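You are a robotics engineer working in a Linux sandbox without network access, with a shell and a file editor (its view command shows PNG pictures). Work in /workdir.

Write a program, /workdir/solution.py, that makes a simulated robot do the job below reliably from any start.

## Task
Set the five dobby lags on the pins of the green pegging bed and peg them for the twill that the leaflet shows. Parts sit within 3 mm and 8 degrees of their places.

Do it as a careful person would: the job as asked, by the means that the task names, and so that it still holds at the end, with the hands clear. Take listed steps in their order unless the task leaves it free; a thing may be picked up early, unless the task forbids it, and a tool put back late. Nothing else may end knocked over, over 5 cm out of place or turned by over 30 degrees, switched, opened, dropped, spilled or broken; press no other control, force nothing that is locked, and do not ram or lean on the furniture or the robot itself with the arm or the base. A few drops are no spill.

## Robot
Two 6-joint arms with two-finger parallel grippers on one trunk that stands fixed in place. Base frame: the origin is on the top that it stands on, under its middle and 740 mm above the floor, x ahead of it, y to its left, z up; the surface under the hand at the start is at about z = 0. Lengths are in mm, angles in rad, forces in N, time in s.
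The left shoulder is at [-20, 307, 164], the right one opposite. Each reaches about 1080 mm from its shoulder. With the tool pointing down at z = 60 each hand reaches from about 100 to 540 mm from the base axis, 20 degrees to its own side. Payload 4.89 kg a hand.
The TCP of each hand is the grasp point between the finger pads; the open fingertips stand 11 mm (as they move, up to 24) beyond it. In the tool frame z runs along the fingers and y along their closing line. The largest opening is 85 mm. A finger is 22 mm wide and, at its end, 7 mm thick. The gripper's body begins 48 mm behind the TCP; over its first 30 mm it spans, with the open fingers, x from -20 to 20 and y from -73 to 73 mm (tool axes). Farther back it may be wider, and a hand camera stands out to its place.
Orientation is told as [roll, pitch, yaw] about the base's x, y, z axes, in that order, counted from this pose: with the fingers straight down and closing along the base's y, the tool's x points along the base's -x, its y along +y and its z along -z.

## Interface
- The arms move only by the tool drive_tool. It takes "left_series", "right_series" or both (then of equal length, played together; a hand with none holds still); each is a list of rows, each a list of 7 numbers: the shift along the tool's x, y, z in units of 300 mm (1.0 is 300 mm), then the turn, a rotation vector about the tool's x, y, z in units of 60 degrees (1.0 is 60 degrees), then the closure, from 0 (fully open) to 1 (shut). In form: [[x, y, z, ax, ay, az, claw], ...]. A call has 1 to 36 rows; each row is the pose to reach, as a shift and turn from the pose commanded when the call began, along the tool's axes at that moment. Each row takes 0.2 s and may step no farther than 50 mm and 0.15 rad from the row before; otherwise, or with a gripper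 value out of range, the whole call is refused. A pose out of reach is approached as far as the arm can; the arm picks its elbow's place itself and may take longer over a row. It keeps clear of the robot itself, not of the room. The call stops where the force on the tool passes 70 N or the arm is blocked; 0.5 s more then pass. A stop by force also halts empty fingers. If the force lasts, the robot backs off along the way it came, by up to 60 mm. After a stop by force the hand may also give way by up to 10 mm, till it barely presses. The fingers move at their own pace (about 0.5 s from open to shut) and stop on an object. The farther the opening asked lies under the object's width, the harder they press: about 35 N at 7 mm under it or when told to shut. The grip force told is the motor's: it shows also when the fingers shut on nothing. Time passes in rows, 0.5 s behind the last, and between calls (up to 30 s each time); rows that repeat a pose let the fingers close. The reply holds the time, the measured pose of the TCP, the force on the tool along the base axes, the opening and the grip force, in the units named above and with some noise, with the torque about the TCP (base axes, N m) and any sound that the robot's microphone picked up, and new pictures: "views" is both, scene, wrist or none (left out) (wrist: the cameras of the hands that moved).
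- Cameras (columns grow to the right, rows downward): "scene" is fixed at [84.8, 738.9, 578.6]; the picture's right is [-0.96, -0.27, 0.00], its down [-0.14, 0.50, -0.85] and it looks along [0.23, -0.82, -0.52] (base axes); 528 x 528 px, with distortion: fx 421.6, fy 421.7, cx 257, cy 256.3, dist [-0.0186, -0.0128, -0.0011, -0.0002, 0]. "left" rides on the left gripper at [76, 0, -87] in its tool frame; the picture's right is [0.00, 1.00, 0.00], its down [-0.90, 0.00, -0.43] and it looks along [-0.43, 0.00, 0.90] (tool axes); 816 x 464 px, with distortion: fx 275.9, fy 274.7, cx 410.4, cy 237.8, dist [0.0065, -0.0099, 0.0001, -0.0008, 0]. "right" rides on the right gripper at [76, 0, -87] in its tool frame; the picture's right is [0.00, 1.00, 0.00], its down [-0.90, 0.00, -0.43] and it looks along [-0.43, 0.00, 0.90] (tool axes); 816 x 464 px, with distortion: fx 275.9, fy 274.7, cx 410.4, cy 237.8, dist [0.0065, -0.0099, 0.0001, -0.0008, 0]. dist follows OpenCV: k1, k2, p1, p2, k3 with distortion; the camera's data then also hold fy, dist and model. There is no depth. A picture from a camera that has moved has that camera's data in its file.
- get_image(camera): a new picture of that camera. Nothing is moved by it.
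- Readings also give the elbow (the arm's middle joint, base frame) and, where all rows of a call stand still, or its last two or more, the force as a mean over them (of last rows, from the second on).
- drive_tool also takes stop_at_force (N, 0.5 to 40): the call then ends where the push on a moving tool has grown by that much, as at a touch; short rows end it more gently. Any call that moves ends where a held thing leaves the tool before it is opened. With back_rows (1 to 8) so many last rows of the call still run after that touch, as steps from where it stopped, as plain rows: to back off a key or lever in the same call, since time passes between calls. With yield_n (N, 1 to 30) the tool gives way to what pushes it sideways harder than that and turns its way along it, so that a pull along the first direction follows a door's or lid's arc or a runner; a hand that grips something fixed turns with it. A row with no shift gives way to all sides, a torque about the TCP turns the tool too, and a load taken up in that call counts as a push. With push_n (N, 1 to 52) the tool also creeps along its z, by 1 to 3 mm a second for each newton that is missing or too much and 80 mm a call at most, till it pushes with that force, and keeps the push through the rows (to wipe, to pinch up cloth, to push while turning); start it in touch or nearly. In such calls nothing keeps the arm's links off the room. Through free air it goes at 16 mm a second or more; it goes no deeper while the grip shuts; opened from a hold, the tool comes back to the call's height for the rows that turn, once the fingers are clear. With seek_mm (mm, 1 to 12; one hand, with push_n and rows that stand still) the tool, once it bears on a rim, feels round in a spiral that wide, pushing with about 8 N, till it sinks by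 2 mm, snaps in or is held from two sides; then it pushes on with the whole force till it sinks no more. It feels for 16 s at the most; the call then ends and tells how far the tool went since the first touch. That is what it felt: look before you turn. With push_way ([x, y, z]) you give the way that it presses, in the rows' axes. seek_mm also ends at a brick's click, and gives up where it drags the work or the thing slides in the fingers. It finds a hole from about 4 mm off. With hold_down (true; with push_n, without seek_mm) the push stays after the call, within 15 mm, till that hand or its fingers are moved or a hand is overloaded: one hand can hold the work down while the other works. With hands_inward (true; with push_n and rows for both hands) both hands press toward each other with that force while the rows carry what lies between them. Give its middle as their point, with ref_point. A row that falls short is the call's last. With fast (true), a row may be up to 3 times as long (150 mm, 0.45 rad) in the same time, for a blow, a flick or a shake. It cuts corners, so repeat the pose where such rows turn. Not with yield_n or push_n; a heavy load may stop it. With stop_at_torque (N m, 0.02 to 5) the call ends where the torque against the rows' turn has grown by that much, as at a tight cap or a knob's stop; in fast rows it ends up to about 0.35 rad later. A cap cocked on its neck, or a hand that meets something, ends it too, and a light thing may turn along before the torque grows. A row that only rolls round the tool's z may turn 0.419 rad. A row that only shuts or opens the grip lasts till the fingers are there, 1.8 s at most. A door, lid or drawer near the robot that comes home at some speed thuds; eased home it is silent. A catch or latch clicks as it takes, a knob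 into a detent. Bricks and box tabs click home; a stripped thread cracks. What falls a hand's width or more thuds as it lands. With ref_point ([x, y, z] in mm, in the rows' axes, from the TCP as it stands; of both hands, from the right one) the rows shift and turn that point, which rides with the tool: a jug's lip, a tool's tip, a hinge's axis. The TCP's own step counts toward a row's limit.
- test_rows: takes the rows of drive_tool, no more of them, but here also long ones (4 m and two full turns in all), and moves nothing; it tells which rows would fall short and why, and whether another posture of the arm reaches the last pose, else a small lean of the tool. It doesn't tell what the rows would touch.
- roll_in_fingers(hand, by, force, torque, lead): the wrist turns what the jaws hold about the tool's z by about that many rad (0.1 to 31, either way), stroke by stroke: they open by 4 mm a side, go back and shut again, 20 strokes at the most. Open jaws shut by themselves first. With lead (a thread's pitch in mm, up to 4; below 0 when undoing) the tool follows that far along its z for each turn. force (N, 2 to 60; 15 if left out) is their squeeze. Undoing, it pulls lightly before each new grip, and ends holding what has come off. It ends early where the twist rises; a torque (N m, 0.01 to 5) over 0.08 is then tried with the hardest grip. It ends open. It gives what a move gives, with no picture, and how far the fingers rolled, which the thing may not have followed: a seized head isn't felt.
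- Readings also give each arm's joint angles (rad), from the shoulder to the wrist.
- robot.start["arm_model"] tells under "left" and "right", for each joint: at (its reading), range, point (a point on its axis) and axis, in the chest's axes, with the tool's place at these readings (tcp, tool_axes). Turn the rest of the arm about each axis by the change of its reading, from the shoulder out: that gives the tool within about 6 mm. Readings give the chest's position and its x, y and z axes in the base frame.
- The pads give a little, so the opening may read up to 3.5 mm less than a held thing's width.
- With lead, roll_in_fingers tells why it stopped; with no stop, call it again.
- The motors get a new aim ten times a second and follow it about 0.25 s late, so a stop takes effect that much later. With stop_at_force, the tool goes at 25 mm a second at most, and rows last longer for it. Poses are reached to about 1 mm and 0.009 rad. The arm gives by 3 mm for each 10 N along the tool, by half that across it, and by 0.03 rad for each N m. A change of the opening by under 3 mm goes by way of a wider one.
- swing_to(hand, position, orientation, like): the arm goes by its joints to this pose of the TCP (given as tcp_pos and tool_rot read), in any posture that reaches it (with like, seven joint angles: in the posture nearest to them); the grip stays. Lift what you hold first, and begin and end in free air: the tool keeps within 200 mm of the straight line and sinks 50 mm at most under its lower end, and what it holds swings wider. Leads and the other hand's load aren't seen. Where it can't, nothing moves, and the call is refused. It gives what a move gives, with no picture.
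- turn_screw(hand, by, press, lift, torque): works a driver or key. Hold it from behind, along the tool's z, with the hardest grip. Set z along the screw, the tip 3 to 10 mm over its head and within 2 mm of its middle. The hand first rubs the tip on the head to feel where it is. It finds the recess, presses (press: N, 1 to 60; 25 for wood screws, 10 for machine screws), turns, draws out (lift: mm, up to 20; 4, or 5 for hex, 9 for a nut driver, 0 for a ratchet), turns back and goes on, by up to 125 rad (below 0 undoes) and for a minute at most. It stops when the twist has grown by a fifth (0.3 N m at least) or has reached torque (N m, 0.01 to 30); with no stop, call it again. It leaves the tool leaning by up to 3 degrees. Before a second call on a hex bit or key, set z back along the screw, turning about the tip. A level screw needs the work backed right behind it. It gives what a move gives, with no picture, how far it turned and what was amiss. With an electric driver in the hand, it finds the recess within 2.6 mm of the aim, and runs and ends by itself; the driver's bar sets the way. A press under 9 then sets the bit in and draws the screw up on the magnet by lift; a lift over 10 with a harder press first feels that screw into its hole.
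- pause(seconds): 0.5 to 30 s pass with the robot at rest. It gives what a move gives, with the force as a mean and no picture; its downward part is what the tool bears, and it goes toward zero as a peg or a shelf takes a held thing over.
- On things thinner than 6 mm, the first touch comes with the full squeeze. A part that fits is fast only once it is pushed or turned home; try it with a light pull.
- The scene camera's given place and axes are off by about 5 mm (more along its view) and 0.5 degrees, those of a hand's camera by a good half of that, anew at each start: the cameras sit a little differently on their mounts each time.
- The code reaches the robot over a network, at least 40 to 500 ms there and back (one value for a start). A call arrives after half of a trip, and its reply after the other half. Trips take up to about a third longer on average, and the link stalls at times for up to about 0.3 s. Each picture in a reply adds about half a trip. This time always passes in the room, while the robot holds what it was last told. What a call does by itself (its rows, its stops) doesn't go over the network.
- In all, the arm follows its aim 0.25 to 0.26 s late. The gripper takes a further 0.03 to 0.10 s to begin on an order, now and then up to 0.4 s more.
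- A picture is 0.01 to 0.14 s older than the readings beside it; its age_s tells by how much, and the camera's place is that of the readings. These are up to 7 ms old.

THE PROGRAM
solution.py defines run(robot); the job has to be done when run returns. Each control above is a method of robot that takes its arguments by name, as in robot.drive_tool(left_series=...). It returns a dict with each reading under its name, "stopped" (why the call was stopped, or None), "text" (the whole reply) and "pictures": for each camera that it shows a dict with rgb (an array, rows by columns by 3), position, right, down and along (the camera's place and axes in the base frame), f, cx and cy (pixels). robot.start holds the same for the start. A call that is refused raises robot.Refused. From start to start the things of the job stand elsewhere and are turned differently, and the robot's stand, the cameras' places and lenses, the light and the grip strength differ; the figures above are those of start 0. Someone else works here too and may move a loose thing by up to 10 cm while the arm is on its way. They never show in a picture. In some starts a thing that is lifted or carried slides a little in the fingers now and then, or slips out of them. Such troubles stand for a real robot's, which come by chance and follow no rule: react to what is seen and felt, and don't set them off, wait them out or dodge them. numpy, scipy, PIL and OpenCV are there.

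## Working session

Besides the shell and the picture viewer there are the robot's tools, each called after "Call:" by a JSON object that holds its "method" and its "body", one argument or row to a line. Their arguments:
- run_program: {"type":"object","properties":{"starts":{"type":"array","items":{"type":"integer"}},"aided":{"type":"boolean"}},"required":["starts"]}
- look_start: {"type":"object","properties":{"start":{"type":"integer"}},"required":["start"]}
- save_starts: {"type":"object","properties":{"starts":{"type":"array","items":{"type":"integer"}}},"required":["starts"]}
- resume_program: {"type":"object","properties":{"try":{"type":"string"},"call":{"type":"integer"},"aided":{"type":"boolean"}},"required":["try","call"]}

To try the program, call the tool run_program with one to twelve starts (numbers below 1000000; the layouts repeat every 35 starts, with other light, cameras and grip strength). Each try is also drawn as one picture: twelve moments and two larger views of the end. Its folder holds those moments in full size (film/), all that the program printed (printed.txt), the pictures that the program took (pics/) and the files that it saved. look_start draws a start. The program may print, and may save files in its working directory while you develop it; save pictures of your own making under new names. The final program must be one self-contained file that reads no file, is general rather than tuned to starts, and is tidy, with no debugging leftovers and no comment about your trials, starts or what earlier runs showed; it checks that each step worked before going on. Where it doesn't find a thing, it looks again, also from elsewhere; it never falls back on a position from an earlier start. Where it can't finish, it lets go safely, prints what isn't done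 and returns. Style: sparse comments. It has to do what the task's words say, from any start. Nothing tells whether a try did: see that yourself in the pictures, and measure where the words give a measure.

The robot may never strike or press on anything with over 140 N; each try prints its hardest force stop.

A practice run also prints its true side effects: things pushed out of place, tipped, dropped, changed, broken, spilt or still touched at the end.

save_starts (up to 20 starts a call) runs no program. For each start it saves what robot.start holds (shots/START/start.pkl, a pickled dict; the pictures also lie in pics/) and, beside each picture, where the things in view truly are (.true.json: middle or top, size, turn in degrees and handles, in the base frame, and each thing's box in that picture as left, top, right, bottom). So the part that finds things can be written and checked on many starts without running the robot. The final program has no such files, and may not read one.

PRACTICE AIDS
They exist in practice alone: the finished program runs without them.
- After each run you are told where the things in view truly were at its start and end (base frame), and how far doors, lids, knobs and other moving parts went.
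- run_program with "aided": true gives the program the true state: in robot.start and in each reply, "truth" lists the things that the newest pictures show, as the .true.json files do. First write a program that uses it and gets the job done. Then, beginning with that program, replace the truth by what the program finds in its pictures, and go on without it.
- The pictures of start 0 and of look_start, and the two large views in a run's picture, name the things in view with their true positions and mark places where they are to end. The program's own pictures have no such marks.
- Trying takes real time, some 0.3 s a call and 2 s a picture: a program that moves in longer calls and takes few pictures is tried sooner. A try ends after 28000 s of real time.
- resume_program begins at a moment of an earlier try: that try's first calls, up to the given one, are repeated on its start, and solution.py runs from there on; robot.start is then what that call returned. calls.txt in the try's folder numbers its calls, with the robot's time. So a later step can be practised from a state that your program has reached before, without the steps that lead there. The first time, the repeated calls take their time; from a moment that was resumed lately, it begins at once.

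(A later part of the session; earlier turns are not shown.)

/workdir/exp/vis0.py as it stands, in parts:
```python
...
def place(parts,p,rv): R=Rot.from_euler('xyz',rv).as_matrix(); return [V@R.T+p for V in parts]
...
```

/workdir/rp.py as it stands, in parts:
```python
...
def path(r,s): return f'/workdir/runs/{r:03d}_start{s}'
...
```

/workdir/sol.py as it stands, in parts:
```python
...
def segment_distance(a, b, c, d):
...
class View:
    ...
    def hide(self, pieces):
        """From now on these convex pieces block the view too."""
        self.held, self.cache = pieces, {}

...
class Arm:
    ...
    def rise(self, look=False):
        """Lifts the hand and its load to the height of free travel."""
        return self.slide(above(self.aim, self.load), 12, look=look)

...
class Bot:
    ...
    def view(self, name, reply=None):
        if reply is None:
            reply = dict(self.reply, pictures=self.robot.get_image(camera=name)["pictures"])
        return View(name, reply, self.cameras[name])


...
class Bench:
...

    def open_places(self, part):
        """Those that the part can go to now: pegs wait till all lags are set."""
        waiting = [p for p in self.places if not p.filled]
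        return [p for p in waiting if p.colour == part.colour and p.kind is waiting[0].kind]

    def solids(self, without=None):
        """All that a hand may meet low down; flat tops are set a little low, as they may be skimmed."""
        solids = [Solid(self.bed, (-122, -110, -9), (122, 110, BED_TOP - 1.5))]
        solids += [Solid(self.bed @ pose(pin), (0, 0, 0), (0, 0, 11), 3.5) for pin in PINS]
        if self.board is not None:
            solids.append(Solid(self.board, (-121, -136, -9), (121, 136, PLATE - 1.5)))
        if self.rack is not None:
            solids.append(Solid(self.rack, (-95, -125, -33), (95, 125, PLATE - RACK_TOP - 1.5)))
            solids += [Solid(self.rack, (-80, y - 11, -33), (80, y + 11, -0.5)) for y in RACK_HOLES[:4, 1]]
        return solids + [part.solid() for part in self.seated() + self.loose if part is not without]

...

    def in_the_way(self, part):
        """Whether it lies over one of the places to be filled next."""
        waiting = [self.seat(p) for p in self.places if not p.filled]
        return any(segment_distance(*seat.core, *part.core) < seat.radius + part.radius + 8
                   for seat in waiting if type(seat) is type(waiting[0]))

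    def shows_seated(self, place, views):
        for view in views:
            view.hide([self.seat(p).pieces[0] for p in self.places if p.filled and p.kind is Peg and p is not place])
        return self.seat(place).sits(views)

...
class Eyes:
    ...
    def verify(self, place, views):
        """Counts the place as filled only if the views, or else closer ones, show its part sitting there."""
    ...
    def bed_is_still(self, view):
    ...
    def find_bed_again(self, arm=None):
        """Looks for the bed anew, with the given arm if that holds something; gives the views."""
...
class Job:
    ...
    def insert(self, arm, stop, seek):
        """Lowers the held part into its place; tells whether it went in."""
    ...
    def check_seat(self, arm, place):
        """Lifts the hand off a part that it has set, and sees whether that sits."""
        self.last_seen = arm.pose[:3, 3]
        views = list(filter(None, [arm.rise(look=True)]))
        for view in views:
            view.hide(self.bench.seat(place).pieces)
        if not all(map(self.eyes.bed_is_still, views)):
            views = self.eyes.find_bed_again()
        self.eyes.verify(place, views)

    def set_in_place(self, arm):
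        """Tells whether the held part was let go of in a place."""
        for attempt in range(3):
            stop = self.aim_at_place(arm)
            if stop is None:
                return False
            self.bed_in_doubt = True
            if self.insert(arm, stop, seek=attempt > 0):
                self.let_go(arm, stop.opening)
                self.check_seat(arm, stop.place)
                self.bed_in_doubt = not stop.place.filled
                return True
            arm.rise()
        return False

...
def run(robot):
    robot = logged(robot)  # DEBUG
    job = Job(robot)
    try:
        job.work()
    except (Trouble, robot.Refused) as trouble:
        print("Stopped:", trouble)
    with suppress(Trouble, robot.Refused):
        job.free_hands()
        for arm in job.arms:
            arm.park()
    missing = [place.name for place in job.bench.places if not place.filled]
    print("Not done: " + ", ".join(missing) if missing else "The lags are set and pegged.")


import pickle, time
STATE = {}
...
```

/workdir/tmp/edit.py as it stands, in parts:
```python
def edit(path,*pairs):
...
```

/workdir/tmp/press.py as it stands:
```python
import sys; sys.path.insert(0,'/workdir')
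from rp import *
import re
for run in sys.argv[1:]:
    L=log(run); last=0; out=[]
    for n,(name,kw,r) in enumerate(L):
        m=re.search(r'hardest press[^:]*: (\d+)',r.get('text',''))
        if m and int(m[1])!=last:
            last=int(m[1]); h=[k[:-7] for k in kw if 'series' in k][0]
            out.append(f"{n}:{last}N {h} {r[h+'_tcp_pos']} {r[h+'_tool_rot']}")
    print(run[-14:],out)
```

Call:
{"method": "run_program", "body": {
  "starts": [225,226,227,229,230,231],
  "aided": true
}}

```text
start 225: the program ran to its end; ended at 785 s after 325 calls; force stops 0; side effects: none; picture: runs/024_start225/film.png
truly, at the start (base frame, mm): pegging bed middle [247.0, -10.0, 16.0], turned 90.0 degrees; wooden lag middle [254.0, 377.0, 17.0], turned -72.0 degrees; wooden lag middle [211.0, 219.0, 15.0], turned -168.0 degrees; wooden lag middle [381.0, 280.0, 17.0], turned -90.0 degrees; wooden lag middle [435.0, 280.0, 17.0], turned -90.0 degrees; wooden lag middle [498.0, 246.0, 17.0], turned 94.0 degrees; blue dobby peg middle [503.0, -72.0, 16.0], turned -13.0 degrees; blue dobby peg middle [489.0, -299.0, 16.0], turned 141.0 degrees; blue dobby peg middle [387.0, -177.0, 16.0], turned 129.0 degrees; blue dobby peg middle [454.0, 56.0, 16.0], turned -24.0 degrees; red dobby peg middle [478.0, -38.0, 16.0], turned -136.0 degrees; blue dobby peg middle [168.0, -265.0, 16.0], turned -29.0 degrees; blue dobby peg middle [410.0, -392.0, 25.0], turned -28.0 degrees; blue dobby peg middle [270.0, -179.0, 6.0], turned -179.0 degrees; blue dobby peg middle [229.0, -287.0, 16.0], turned 40.0 degrees; red dobby peg middle [343.0, -380.0, 25.0], turned 124.0 degrees
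truly, at the end (base frame, mm): pegging bed middle [247.0, -10.0, 16.0], turned 90.0 degrees; wooden lag middle [196.0, -10.0, 24.0], turned 90.0 degrees; wooden lag middle [155.0, -10.0, 24.0], turned -90.0 degrees; wooden lag middle [316.0, -10.0, 24.0], turned 90.0 degrees; wooden lag middle [236.0, -10.0, 24.0], turned -90.0 degrees; wooden lag middle [276.0, -11.0, 24.0], turned 90.0 degrees; blue dobby peg middle [503.0, -72.0, 16.0], turned -13.0 degrees; blue dobby peg middle [489.0, -299.0, 16.0], turned 141.0 degrees; blue dobby peg middle [387.0, -177.0, 16.0], turned 129.0 degrees; blue dobby peg middle [454.0, 56.0, 16.0], turned -24.0 degrees; red dobby peg middle [478.0, -38.0, 16.0], turned -136.0 degrees; blue dobby peg middle [168.0, -265.0, 16.0], turned -29.0 degrees; blue dobby peg middle [410.0, -392.0, 25.0], turned -28.0 degrees; blue dobby peg middle [270.0, -179.0, 6.0], turned -179.0 degrees; blue dobby peg middle [229.0, -287.0, 16.0], turned 40.0 degrees; red dobby peg middle [343.0, -380.0, 25.0], turned 124.0 degrees
71 TROUBLE it slipped from the fingers None
103 SIDE [344.1 192.5 39.6]
103 TROUBLE tipped None
137 DROP <-0.8 51.9 109.0 tilt 180 yaw -160.4>
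137 TROUBLE dropped None
169 DROP <8.3 11.2 110.4 tilt 180 yaw 178.9>
169 TROUBLE dropped None
208 SIDE [390.7 200.6 35.7]
208 TROUBLE tipped None
230 SEARCH
The lags are set and pegged.

start 226: the program ran to its end; ended at 843 s after 305 calls; force stops 0; side effects: none; picture: runs/024_start226/film.png
truly, at the start (base frame, mm): pegging bed middle [226.0, -67.0, 16.0], turned -142.0 degrees; wooden lag middle [177.0, 208.0, 14.0], turned -47.0 degrees; wooden lag middle [311.0, 230.0, 17.0], turned -90.0 degrees; wooden lag middle [365.0, 230.0, 17.0], turned -90.0 degrees; wooden lag middle [419.0, 230.0, 17.0], turned -90.0 degrees; wooden lag middle [473.0, 230.0, 17.0], turned -90.0 degrees; blue dobby peg middle [246.0, -423.0, 25.0], turned -173.0 degrees; blue dobby peg middle [288.0, -454.0, 16.0], turned -117.0 degrees; blue dobby peg middle [511.0, -354.0, 16.0], turned -179.0 degrees; blue dobby peg middle [190.0, -392.0, 16.0], turned -90.0 degrees; red dobby peg middle [550.0, -307.0, 16.0], turned 17.0 degrees; blue dobby peg middle [515.0, -465.0, 16.0], turned -77.0 degrees; blue dobby peg middle [417.0, -269.0, 25.0], turned 25.0 degrees; blue dobby peg middle [490.0, 9.0, 16.0], turned 47.0 degrees; blue dobby peg middle [333.0, -265.0, 25.0], turned -165.0 degrees; red dobby peg middle [562.0, -357.0, 16.0], turned 57.0 degrees
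truly, at the end (base frame, mm): pegging bed middle [186.0, -109.0, 16.0], turned -143.0 degrees; wooden lag middle [193.0, -117.0, 24.0], turned -143.0 degrees; wooden lag middle [241.0, -183.0, 24.0], turned -143.0 degrees; wooden lag middle [145.0, -54.0, 24.0], turned -143.0 degrees; wooden lag middle [169.0, -86.0, 24.0], turned -143.0 degrees; wooden lag middle [217.0, -150.0, 24.0], turned 37.0 degrees; blue dobby peg middle [246.0, -423.0, 25.0], turned -173.0 degrees; blue dobby peg middle [288.0, -454.0, 16.0], turned -117.0 degrees; blue dobby peg middle [511.0, -354.0, 16.0], turned -179.0 degrees; red dobby peg middle [550.0, -307.0, 16.0], turned 17.0 degrees; blue dobby peg middle [515.0, -465.0, 16.0], turned -77.0 degrees; blue dobby peg middle [417.0, -269.0, 25.0], turned 25.0 degrees; blue dobby peg middle [490.0, 9.0, 16.0], turned 47.0 degrees; blue dobby peg middle [333.0, -265.0, 25.0], turned -165.0 degrees; red dobby peg middle [562.0, -357.0, 16.0], turned 57.0 degrees
91 SIDE [244.7 143.5 39.0]
91 TROUBLE tipped None
119 DROP <-1.0 38.5 112.8 tilt 180 yaw 25.4>
119 TROUBLE dropped None
150 DROP <19.4 -59.4 128.7 tilt 180 yaw -161.5>
150 TROUBLE dropped None
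187 SIDE [340.2 150.6 34.2]
187 TROUBLE tipped None
210 SEARCH
The lags are set and pegged.

start 227: the program ran to its end; ended at 901 s after 312 calls; force stops 0; side effects: none; picture: runs/024_start227/film.png
truly, at the start (base frame, mm): pegging bed middle [306.0, 10.0, 16.0], turned -93.0 degrees; wooden lag middle [198.0, 285.0, 17.0], turned -90.0 degrees; wooden lag middle [252.0, 285.0, 17.0], turned -90.0 degrees; wooden lag middle [306.0, 285.0, 17.0], turned -90.0 degrees; wooden lag middle [360.0, 285.0, 17.0], turned -90.0 degrees; wooden lag middle [501.0, 299.0, 14.0], turned 167.0 degrees; blue dobby peg middle [468.0, -421.0, 16.0], turned 92.0 degrees; blue dobby peg middle [192.0, -223.0, 25.0], turned -65.0 degrees; blue dobby peg middle [467.0, -371.0, 16.0], turned 136.0 degrees; blue dobby peg middle [248.0, -251.0, 25.0], turned 168.0 degrees; red dobby peg middle [293.0, -139.0, 6.0], turned 153.0 degrees; blue dobby peg middle [449.0, -146.0, 16.0], turned 134.0 degrees; blue dobby peg middle [378.0, -412.0, 16.0], turned -117.0 degrees; blue dobby peg middle [199.0, -172.0, 16.0], turned -17.0 degrees; red dobby peg middle [159.0, -97.0, 16.0], turned 13.0 degrees; blue dobby peg middle [251.0, -361.0, 15.0], turned 144.0 degrees
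truly, at the end (base frame, mm): pegging bed middle [306.0, 10.0, 16.0], turned -93.0 degrees; wooden lag middle [318.0, 9.0, 24.0], turned -93.0 degrees; wooden lag middle [397.0, 6.0, 24.0], turned -93.0 degrees; wooden lag middle [278.0, 12.0, 24.0], turned 87.0 degrees; wooden lag middle [358.0, 7.0, 24.0], turned -93.0 degrees; wooden lag middle [237.0, 14.0, 24.0], turned -93.0 degrees; blue dobby peg middle [468.0, -421.0, 16.0], turned 92.0 degrees; blue dobby peg middle [192.0, -223.0, 25.0], turned -65.0 degrees; blue dobby peg middle [467.0, -371.0, 16.0], turned 136.0 degrees; blue dobby peg middle [248.0, -251.0, 25.0], turned 168.0 degrees; red dobby peg middle [293.0, -139.0, 6.0], turned 153.0 degrees; blue dobby peg middle [449.0, -146.0, 16.0], turned 134.0 degrees; blue dobby peg middle [378.0, -412.0, 16.0], turned -117.0 degrees; blue dobby peg middle [152.0, -351.0, 16.0], turned -48.0 degrees; blue dobby peg middle [199.0, -172.0, 16.0], turned -17.0 degrees; red dobby peg middle [159.0, -97.0, 16.0], turned 13.0 degrees
69 SIDE [340.0 399.4 34.2]
69 TROUBLE tipped None
104 DROP <8.6 79.5 111.5 tilt 180 yaw 24.5>
104 TROUBLE dropped None
142 DROP <17.8 0.6 118.4 tilt 180 yaw -4.9>
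142 TROUBLE dropped None
198 SIDE [440.3 300.3 35.3]
198 TROUBLE tipped None
221 SEARCH
The lags are set and pegged.

start 229: the program ran to its end; ended at 803 s after 319 calls; force stops 0; side effects: none; picture: runs/024_start229/film.png
truly, at the start (base frame, mm): pegging bed middle [312.0, -84.0, 16.0], turned 0.0 degrees; wooden lag middle [251.0, 175.0, 17.0], turned -88.0 degrees; wooden lag middle [103.0, 202.0, 8.0], turned 96.0 degrees; wooden lag middle [358.0, 180.0, 17.0], turned -88.0 degrees; wooden lag middle [417.0, 251.0, 17.0], turned 91.0 degrees; wooden lag middle [479.0, 119.0, 17.0], turned -94.0 degrees; blue dobby peg middle [372.0, -455.0, 15.0], turned -74.0 degrees; blue dobby peg middle [183.0, -305.0, 16.0], turned -81.0 degrees; blue dobby peg middle [426.0, -407.0, 15.0], turned 34.0 degrees; blue dobby peg middle [462.0, -479.0, 11.0], turned 14.0 degrees; red dobby peg middle [257.0, -505.0, 16.0], turned 178.0 degrees; blue dobby peg middle [536.0, -371.0, 16.0], turned -88.0 degrees; blue dobby peg middle [146.0, -359.0, 6.0], turned 93.0 degrees; blue dobby peg middle [425.0, -526.0, 16.0], turned 38.0 degrees; blue dobby peg middle [372.0, -545.0, 16.0], turned 56.0 degrees; red dobby peg middle [195.0, -405.0, 16.0], turned 156.0 degrees
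truly, at the end (base frame, mm): pegging bed middle [312.0, -84.0, 16.0], turned 0.0 degrees; wooden lag middle [313.0, -113.0, 24.0], turned -180.0 degrees; wooden lag middle [312.0, -154.0, 24.0], turned 0.0 degrees; wooden lag middle [312.0, -73.0, 24.0], turned 0.0 degrees; wooden lag middle [312.0, -33.0, 24.0], turned 0.0 degrees; wooden lag middle [312.0, 7.0, 24.0], turned -180.0 degrees; blue dobby peg middle [372.0, -455.0, 15.0], turned -74.0 degrees; blue dobby peg middle [426.0, -407.0, 15.0], turned 34.0 degrees; blue dobby peg middle [462.0, -479.0, 11.0], turned 14.0 degrees; red dobby peg middle [257.0, -505.0, 16.0], turned 178.0 degrees; blue dobby peg middle [536.0, -371.0, 16.0], turned -88.0 degrees; blue dobby peg middle [425.0, -526.0, 16.0], turned 38.0 degrees; blue dobby peg middle [372.0, -545.0, 16.0], turned 56.0 degrees; red dobby peg middle [195.0, -405.0, 16.0], turned 156.0 degrees; blue dobby peg middle [497.0, -385.0, 16.0], turned -60.0 degrees; blue dobby peg middle [369.0, -376.0, 25.0], turned -170.0 degrees
61 SIDE [339.8 257.5 39.3]
61 TROUBLE tipped None
87 DROP <-20.7 -28.1 122.4 tilt 180 yaw 154.7>
87 TROUBLE dropped None
128 DROP <-84.7 -56.8 104.5 tilt 180 yaw 161.6>
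128 TROUBLE dropped None
188 SIDE [339.7 250.4 33.5]
188 TROUBLE tipped None
212 TROUBLE it is no longer there None
235 SEARCH
The lags are set and pegged.

start 230: the program ran to its end; ended at 868 s after 358 calls; force stops 0; side effects: none; picture: runs/024_start230/film.png
truly, at the start (base frame, mm): pegging bed middle [336.0, -24.0, 16.0], turned 84.0 degrees; wooden lag middle [168.0, 269.0, 14.0], turned -155.0 degrees; wooden lag middle [194.0, 168.0, 15.0], turned -169.0 degrees; wooden lag middle [363.0, 288.0, 17.0], turned -88.0 degrees; wooden lag middle [417.0, 290.0, 17.0], turned -88.0 degrees; wooden lag middle [471.0, 292.0, 17.0], turned -88.0 degrees; blue dobby peg middle [531.0, -417.0, 16.0], turned -14.0 degrees; blue dobby peg middle [540.0, -300.0, 16.0], turned 138.0 degrees; blue dobby peg middle [507.0, -254.0, 16.0], turned 156.0 degrees; blue dobby peg middle [366.0, -404.0, 16.0], turned -117.0 degrees; red dobby peg middle [173.0, -334.0, 16.0], turned 91.0 degrees; blue dobby peg middle [555.0, -336.0, 16.0], turned -104.0 degrees; blue dobby peg middle [392.0, -303.0, 27.0], turned 180.0 degrees; blue dobby peg middle [507.0, -49.0, 16.0], turned -83.0 degrees; blue dobby peg middle [227.0, -396.0, 16.0], turned -135.0 degrees; red dobby peg middle [256.0, -443.0, 16.0], turned 76.0 degrees
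truly, at the end (base frame, mm): pegging bed middle [336.0, -24.0, 16.0], turned 84.0 degrees; wooden lag middle [325.0, -24.0, 24.0], turned -96.0 degrees; wooden lag middle [286.0, -20.0, 24.0], turned -96.0 degrees; wooden lag middle [406.0, -32.0, 24.0], turned -96.0 degrees; wooden lag middle [365.0, -28.0, 24.0], turned -96.0 degrees; blue dobby peg middle [531.0, -417.0, 16.0], turned -14.0 degrees; blue dobby peg middle [540.0, -300.0, 16.0], turned 138.0 degrees; blue dobby peg middle [507.0, -254.0, 16.0], turned 156.0 degrees; blue dobby peg middle [366.0, -404.0, 16.0], turned -117.0 degrees; blue dobby peg middle [555.0, -336.0, 16.0], turned -104.0 degrees; blue dobby peg middle [392.0, -303.0, 27.0], turned 180.0 degrees; blue dobby peg middle [507.0, -49.0, 16.0], turned -83.0 degrees; red dobby peg middle [256.0, -443.0, 16.0], turned 76.0 degrees; blue dobby peg middle [480.0, -385.0, 25.0], turned 17.0 degrees; peg rack middle [361.0, -302.0, 12.0], turned -91.0 degrees
65 SIDE [240.6 199.5 34.0]
65 TROUBLE tipped None
88 TROUBLE it has moved None
103 DROP <13.7 -28.7 126.1 tilt 180 yaw 16.9>
103 TROUBLE dropped None
135 DROP <17.9 7.8 103.4 tilt 180 yaw 25.2>
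135 TROUBLE dropped None
157 SIDE [291.2 186.5 66.2]
157 TROUBLE tipped None
224 SEARCH
SHORT 243 ['left hand out of reach, approached as far as the arm can: row 4 (row 4: the arm would meet the other arm; short by 20.0 mm and 0.0 rad)']
The lags are set and pegged.

start 231: the program ran to its end; ended at 827 s after 314 calls; force stops 0; side effects: none; picture: runs/024_start231/film.png
truly, at the start (base frame, mm): pegging bed middle [334.0, -11.0, 16.0], turned -91.0 degrees; wooden lag middle [327.0, 289.0, 17.0], turned -89.0 degrees; wooden lag middle [381.0, 290.0, 17.0], turned -89.0 degrees; wooden lag middle [437.0, 330.0, 17.0], turned -86.0 degrees; wooden lag middle [489.0, 292.0, 17.0], turned -89.0 degrees; blue dobby peg middle [535.0, -371.0, 16.0], turned -21.0 degrees; blue dobby peg middle [415.0, -170.0, 16.0], turned -74.0 degrees; blue dobby peg middle [483.0, -389.0, 25.0], turned -115.0 degrees; blue dobby peg middle [164.0, -285.0, 6.0], turned -90.0 degrees; blue dobby peg middle [192.0, -119.0, 16.0], turned -150.0 degrees; blue dobby peg middle [416.0, -443.0, 16.0], turned -9.0 degrees; blue dobby peg middle [477.0, -28.0, 16.0], turned -152.0 degrees; blue dobby peg middle [336.0, -179.0, 16.0], turned 177.0 degrees; red dobby peg middle [264.0, -409.0, 16.0], turned 151.0 degrees; blue dobby peg middle [470.0, -162.0, 16.0], turned 49.0 degrees; peg plan leaflet middle [636.0, 0.0, 133.0], turned -92.0 degrees
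truly, at the end (base frame, mm): pegging bed middle [334.0, -11.0, 16.0], turned -91.0 degrees; wooden lag middle [425.0, -13.0, 24.0], turned 89.0 degrees; wooden lag middle [344.0, -10.0, 24.0], turned -91.0 degrees; wooden lag middle [305.0, -10.0, 24.0], turned -91.0 degrees; wooden lag middle [384.0, -12.0, 24.0], turned 89.0 degrees; wooden lag middle [264.0, -9.0, 24.0], turned -91.0 degrees; blue dobby peg middle [535.0, -371.0, 16.0], turned -21.0 degrees; blue dobby peg middle [415.0, -170.0, 16.0], turned -74.0 degrees; blue dobby peg middle [483.0, -389.0, 25.0], turned -115.0 degrees; blue dobby peg middle [164.0, -285.0, 6.0], turned -90.0 degrees; red dobby peg middle [207.0, -370.0, 16.0], turned 180.0 degrees; blue dobby peg middle [192.0, -119.0, 16.0], turned -150.0 degrees; blue dobby peg middle [416.0, -443.0, 16.0], turned -9.0 degrees; blue dobby peg middle [477.0, -28.0, 16.0], turned -152.0 degrees; blue dobby peg middle [336.0, -179.0, 16.0], turned 177.0 degrees; red dobby peg middle [264.0, -409.0, 16.0], turned 151.0 degrees
64 SIDE [340.1 239.8 39.1]
64 TROUBLE tipped None
97 DROP <27.4 -86.2 108.6 tilt 180 yaw -152.5>
97 TROUBLE dropped None
128 DROP <-24.5 -3.8 110.8 tilt 180 yaw 147.8>
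128 TROUBLE dropped None
150 SEARCH
185 SIDE [389.8 227.3 46.3]
185 TROUBLE tipped None
204 SEARCH
The lags are set and pegged.
```

```bash
cd /workdir && for s in 225 229 230 231; do echo == $s; grep "inspect\|TROU\|SEA\|DROP\|SIDE\|aside\|check\|shut\|seek" runs/024_start$s/debug.txt | cut -c1-90 | awk '$1>55' | head -60; done | grep -v "TROUBLE tipped\|TROUBLE dropped" | cut -c1-75; python3 tmp/press.py runs/024*
```

```text
== 225
63 inspect wood <210.5 219.6 22.1 tilt 4 yaw 12.4> 0.93
70   shut 24.10 [-0.30 0.20 2.1]
71 TROUBLE it slipped from the fingers None
79 inspect wood <212.9 214.1 22.7 tilt 4 yaw 17.6> 0.91
82   shut 24.10 [0.5 0.00 0.10]
89   check lag 5 TRUE [0.46 0.11 -0.00] tilt 0
91 inspect wood <380.8 280.3 24.6 tilt 0 yaw 90.4> 0.92
94   shut 23.90 [0.00 0.20 0.00]
103 SIDE [344.1 192.5 39.6]
109 inspect wood <335.9 205.2 33.2 tilt 5 yaw 31.2> 0.88
115   shut 24.30 [0.00 0.00 0.30]
126   check lag 1 TRUE [-0.39 0.11 -0.00] tilt 0
128 inspect wood <435.1 280.2 25.2 tilt 0 yaw 90.3> 0.88
132   shut 24.10 [0.10 -0.8 0.00]
137 DROP <-0.8 51.9 109.0 tilt 180 yaw -160.4>
145 inspect wood <196.3 -10.9 47.5 tilt 0 yaw 109.5> 0.90
151   shut 24.20 [0.40 -0.8 0.5]
158   check lag 3 TRUE [0.03 0.11 -0.00] tilt 0
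160 inspect wood <498.3 246.7 24.9 tilt 0 yaw 93.6> 0.90
164   shut 23.80 [0.30 0.30 0.30]
169 DROP <8.3 11.2 110.4 tilt 180 yaw 178.9>
177 inspect wood <236.6 -2.0 48.6 tilt 1 yaw 89.1> 0.88
180   shut 23.90 [-0.8 0.7 0.20]
190   check lag 2 TRUE [-1.2 0.12 -0.00] tilt 0
195 inspect wood <254.0 377.0 24.8 tilt 0 yaw 107.5> 0.89
201   shut 24.10 [-0.20 -0.40 0.30]
208 SIDE [390.7 200.6 35.7]
214 inspect wood <387.1 206.1 24.8 tilt 0 yaw 27.1> 0.90
219   shut 24.10 [-0.7 -0.40 1.2]
230   check lag 4 TRUE [0.24 0.11 -0.00] tilt 0
230 SEARCH
320   check lag 1 TRUE [-0.39 0.11 -0.00] tilt 0
320   check lag 2 TRUE [-1.2 0.12 -0.00] tilt 0
320   check lag 3 TRUE [0.03 0.11 -0.00] tilt 0
320   check lag 4 TRUE [0.24 0.11 -0.00] tilt 0
320   check lag 5 TRUE [0.46 1.1 -0.00] tilt 0
== 229
61 SIDE [339.8 257.5 39.3]
67 inspect wood <340.4 244.1 41.3 tilt 0 yaw 0.0> 0.85
70   shut 24.00 [-0.5 -0.10 0.8]
77   check lag 3 TRUE [0.08 -0.14 0.00] tilt 0
79 inspect wood <250.2 175.6 24.9 tilt 0 yaw 92.3> 0.92
82   shut 24.00 [-0.6 1.2 0.20]
87 DROP <-20.7 -28.1 122.4 tilt 180 yaw 154.7>
95 inspect wood <366.6 -148.5 36.1 tilt 5 yaw 156.5> 0.86
97 inspect wood <289.9 -114.9 42.3 tilt 5 yaw 156.4> 0.84
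99 inspect wood <417.2 251.5 25.4 tilt 0 yaw 91.3> 0.91
105   shut 24.10 [0.6 1.6 -0.10]
112   check lag 4 TRUE [0.32 -0.14 0.00] tilt 0
114 inspect wood <102.6 203.3 15.6 tilt 0 yaw 95.9> 0.94
116 inspect wood <102.3 203.3 15.9 tilt 0 yaw 96.2> 0.90
123   shut 24.00 [0.40 -0.9 0.40]
128 DROP <-84.7 -56.8 104.5 tilt 180 yaw 161.6>
136 inspect wood <269.2 -150.9 31.9 tilt 0 yaw 160.4> 0.88
139   shut 24.20 [0.10 -0.7 0.00]
148 aside <176.0 163.1 33.9 tilt 146 yaw -150.0>
157 inspect wood <239.8 201.4 24.0 tilt 1 yaw -150.2> 0.89
164   shut 24.10 [-0.30 -0.30 -0.20]
188 SIDE [339.7 250.4 33.5]
194 inspect wood <336.9 247.6 25.1 tilt 0 yaw 124.5> 0.91
198   shut 23.90 [0.6 1.0 1.0]
209   check lag 1 TRUE [-0.40 -0.14 0.00] tilt 0
212 TROUBLE it is no longer there None
218 inspect wood <288.4 -112.7 38.5 tilt 40 yaw 171.0> 0.91
223   shut 24.20 [-0.20 -0.20 1.4]
233   check lag 2 TRUE [0.8 -0.15 0.00] tilt 0
235 SEARCH
314   check lag 1 TRUE [-0.40 -1.1 0.00] tilt 0
314   check lag 2 TRUE [0.8 -0.15 0.00] tilt 0
314   check lag 3 TRUE [0.08 -0.14 0.00] tilt 0
314   check lag 4 TRUE [0.32 -0.14 0.00] tilt 0
314   check lag 5 TRUE [0.6 -0.14 0.00] tilt 0
== 230
58   shut 24.10 [-0.40 -0.10 0.30]
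65 SIDE [240.6 199.5 34.0]
72 inspect wood <235.9 208.8 24.9 tilt 0 yaw 32.1> 0.91
75   shut 24.10 [0.30 1.0 0.40]
85   check lag 3 TRUE [-0.9 -0.25 0.00] tilt 0
87 inspect wood <363.6 288.5 24.8 tilt 0 yaw 92.0> 0.90
88 TROUBLE it has moved None
94 inspect wood <417.6 290.6 24.3 tilt 1 yaw 92.2> 0.89
98   shut 24.00 [0.00 -0.6 0.30]
103 DROP <13.7 -28.7 126.1 tilt 180 yaw 16.9>
111 inspect wood <376.2 -12.3 40.3 tilt 16 yaw 98.4> 0.88
115   shut 24.30 [-0.30 0.9 0.00]
122   check lag 1 TRUE [-1.1 0.34 0.00] tilt 0
124 inspect wood <305.4 274.6 24.5 tilt 0 yaw 93.5> 0.87
130   shut 23.90 [0.7 0.00 -0.30]
135 DROP <17.9 7.8 103.4 tilt 180 yaw 25.2>
143 inspect wood <471.5 292.6 24.9 tilt 0 yaw 92.1> 0.90
148   shut 24.10 [-0.8 -0.5 -0.40]
157 SIDE [291.2 186.5 66.2]
163 inspect wood <297.3 150.4 19.9 tilt 90 yaw 16.5> 0.78
168   shut 17.00 [0.00 -0.10 1.0]
169 aside <340.5 230.0 42.4 tilt 134 yaw 180.0>
176 inspect wood <339.7 252.8 25.3 tilt 0 yaw 0.2> 0.88
180   shut 24.00 [-0.7 0.5 -0.7]
190 aside <340.6 248.9 38.4 tilt 180 yaw 120.0>
197   check lag 1 TRUE [-1.1 0.34 0.00] tilt 0
197   check lag 3 TRUE [-0.9 -0.25 0.00] tilt 0
197   check lag 5 TRUE [0.20 0.24 0.00] tilt 0
199 inspect wood <332.5 -18.5 48.0 tilt 0 yaw 107.3> 0.84
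202   shut 23.80 [-0.5 0.40 0.6]
211   check lag 4 TRUE [-0.9 -0.05 0.00] tilt 0
213 inspect wood <341.1 251.6 25.3 tilt 0 yaw -60.0> 0.86
216   shut 23.90 [1.1 0.10 -0.20]
224   check lag 2 TRUE [-1.1 0.5 0.00] tilt 180
224 SEARCH
353   check lag 1 TRUE [-1.0 -0.7 0.00] tilt 0
353   check lag 2 TRUE [-1.1 0.5 0.00] tilt 180
353   check lag 3 TRUE [-1.0 0.7 0.00] tilt 0
353   check lag 4 TRUE [-0.9 -0.05 0.00] tilt 0
353   check lag 5 TRUE [0.20 0.24 0.00] tilt 0
== 231
57   shut 24.10 [-0.6 0.00 0.30]
64 SIDE [340.1 239.8 39.1]
71 inspect wood <236.0 300.9 22.9 tilt 3 yaw 68.1> 0.89
75   shut 24.70 [-0.8 -0.40 3.7]
85   check lag 5 TRUE [0.16 -0.26 0.00] tilt 0
87 inspect wood <487.8 292.2 24.9 tilt 0 yaw 91.2> 0.90
91   shut 23.90 [0.6 0.6 0.10]
97 DROP <27.4 -86.2 108.6 tilt 180 yaw -152.5>
105 inspect wood <246.0 -37.1 33.6 tilt 1 yaw 116.3> 0.87
109   shut 24.10 [-0.9 0.20 0.10]
117   check lag 1 TRUE [-0.18 0.7 0.00] tilt 0
119 inspect wood <339.0 249.1 33.1 tilt 5 yaw 3.1> 0.88
123   shut 24.00 [0.20 0.40 0.9]
128 DROP <-24.5 -3.8 110.8 tilt 180 yaw 147.8>
136 inspect wood <329.4 13.8 47.8 tilt 0 yaw 57.6> 0.85
138 inspect wood <329.3 13.7 48.1 tilt 0 yaw 57.7> 0.86
142   shut 23.90 [-0.20 -0.10 0.00]
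150   check lag 2 TRUE [-0.10 0.7 0.00] tilt 0
150 SEARCH
174 inspect wood <436.3 330.1 25.3 tilt 0 yaw 94.1> 0.89
179   shut 23.90 [-0.30 -0.5 0.6]
185 SIDE [389.8 227.3 46.3]
191 inspect wood <389.6 287.2 25.1 tilt 0 yaw 0.8> 0.88
196   shut 24.00 [0.30 -0.10 -0.5]
204   check lag 4 TRUE [0.08 -0.27 0.00] tilt 180
204 SEARCH
307   check lag 1 TRUE [-0.16 -0.31 0.00] tilt 0
307   check lag 2 TRUE [-0.10 0.7 0.00] tilt 0
307   check lag 3 TRUE [-1.0 -0.31 0.00] tilt 0
307   check lag 4 TRUE [0.08 -0.27 0.00] tilt 180
307   check lag 5 TRUE [0.13 0.7 0.00] tilt 0
s/024_start225 []
s/024_start226 []
s/024_start227 []
s/024_start229 []
s/024_start230 []
s/024_start231 []
```

```bash
cd /workdir && python3 - <<'E'
import sys; sys.path.insert(0,'tmp')
from edit import edit
edit('src/n_plan.py',
(('    def open_places(self, part):','    def solids(self'),
'''    def next_places(self):
        """Those to be filled next: pegs wait till all lags are set."""
        waiting = [p for p in self.places if not p.filled]
        return [p for p in waiting if p.kind is waiting[0].kind]

    def blocks(self, part, place):
        seat = self.seat(place)
        return segment_distance(*seat.core, *part.core) < seat.radius + part.radius + 8

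    def in_the_way(self, part):
        return any(self.blocks(part, place) for place in self.next_places())

    def open_places(self, part):
        """Those that the part can go to now."""
        return [place for place in self.next_places() if place.colour == part.colour
                and not any(self.blocks(other, place) for other in self.loose if other is not part)]

'''),
(('''    def in_the_way(self, part):
        """Whether it lies''','    def shows_seated('),''))
edit('src/p_job.py',
(('        views = list(filter(None, [arm.rise(look=True)]))','\n    def set_in_place'),
'''        view = arm.rise(look=True)
        if view is not None:
            view.hide(self.bench.seat(place).pieces)
        self.eyes.verify(place, [view] if view and self.eyes.bed_is_still(view) else self.eyes.find_bed_again())
'''),
(('    missing = [place.name',None),
'''    missing = [place.name for place in job.bench.places if not place.filled]
    if not any(place.kind is Peg for place in job.bench.places):
        missing.append("the pegging")
    print("Not done: " + ", ".join(missing) if missing else "The lags are set and pegged.")
'''))
E
python3 build.py dev; sed -n 14,75p src/n_plan.py; python3 -m pyflakes sol.py 2>&1 | head; rm -rf tmp/src_v23; cp -r src tmp/src_v23
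```

```text
class Bench:
    """What is known of the things on the bench."""

    def __init__(self):
        self.area = self.bed = self.rack = self.board = None
        self.places = [Place(Lag, "wood", (0, y, LAG_TOP), f"lag {row + 1}") for row, y in enumerate(ROW_Y)]
        self.loose = []

    def seat(self, place):
        return place.kind(place.colour, self.bed @ pose(place.at))

    def seated(self, kind=Part):
        return [self.seat(p) for p in self.places if p.filled and issubclass(p.kind, kind)]

    def is_done(self):
        return all(place.filled for place in self.places)

    def next_places(self):
        """Those to be filled next: pegs wait till all lags are set."""
        waiting = [p for p in self.places if not p.filled]
        return [p for p in waiting if p.kind is waiting[0].kind]

    def blocks(self, part, place):
        seat = self.seat(place)
        return segment_distance(*seat.core, *part.core) < seat.radius + part.radius + 8

    def in_the_way(self, part):
        return any(self.blocks(part, place) for place in self.next_places())

    def open_places(self, part):
        """Those that the part can go to now."""
        return [place for place in self.next_places() if place.colour == part.colour
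                and not any(self.blocks(other, place) for other in self.loose if other is not part)]

    def solids(self, without=None):
        """All that a hand may meet low down; flat tops are set a little low, as they may be skimmed."""
        solids = [Solid(self.bed, (-122, -110, -9), (122, 110, BED_TOP - 1.5))]
        solids += [Solid(self.bed @ pose(pin), (0, 0, 0), (0, 0, 11), 3.5) for pin in PINS]
        if self.board is not None:
            solids.append(Solid(self.board, (-121, -136, -9), (121, 136, PLATE - 1.5)))
        if self.rack is not None:
            solids.append(Solid(self.rack, (-95, -125, -33), (95, 125, PLATE - RACK_TOP - 1.5)))
            solids += [Solid(self.rack, (-80, y - 11, -33), (80, y + 11, -0.5)) for y in RACK_HOLES[:4, 1]]
        return solids + [part.solid() for part in self.seated() + self.loose if part is not without]

    def floor(self, points):
        """The height of the bench, or of the board where that lies."""
        return 0 * points[..., 2] if self.board is None else PLATE * within(self.board, points, (120, 135))

    def shows_seated(self, place, views):
        for view in views:
            view.hide([self.seat(p).pieces[0] for p in self.places if p.filled and p.kind is Peg and p is not place])
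        return self.seat(place).sits(views)

    def enter(self, part):
        """Lists a part that was seen, instead of what was known there."""
        same = [p for p in self.loose if p.meets(part)]
        part.tries = max(p.tries for p in same + [part])
        self.loose = [p for p in self.loose if p not in same]
        for place in self.places:
            if self.seat(place).matches(part) or (place.filled and self.seat(place).meets(part)):
python3.13: No module named pyflakes
```

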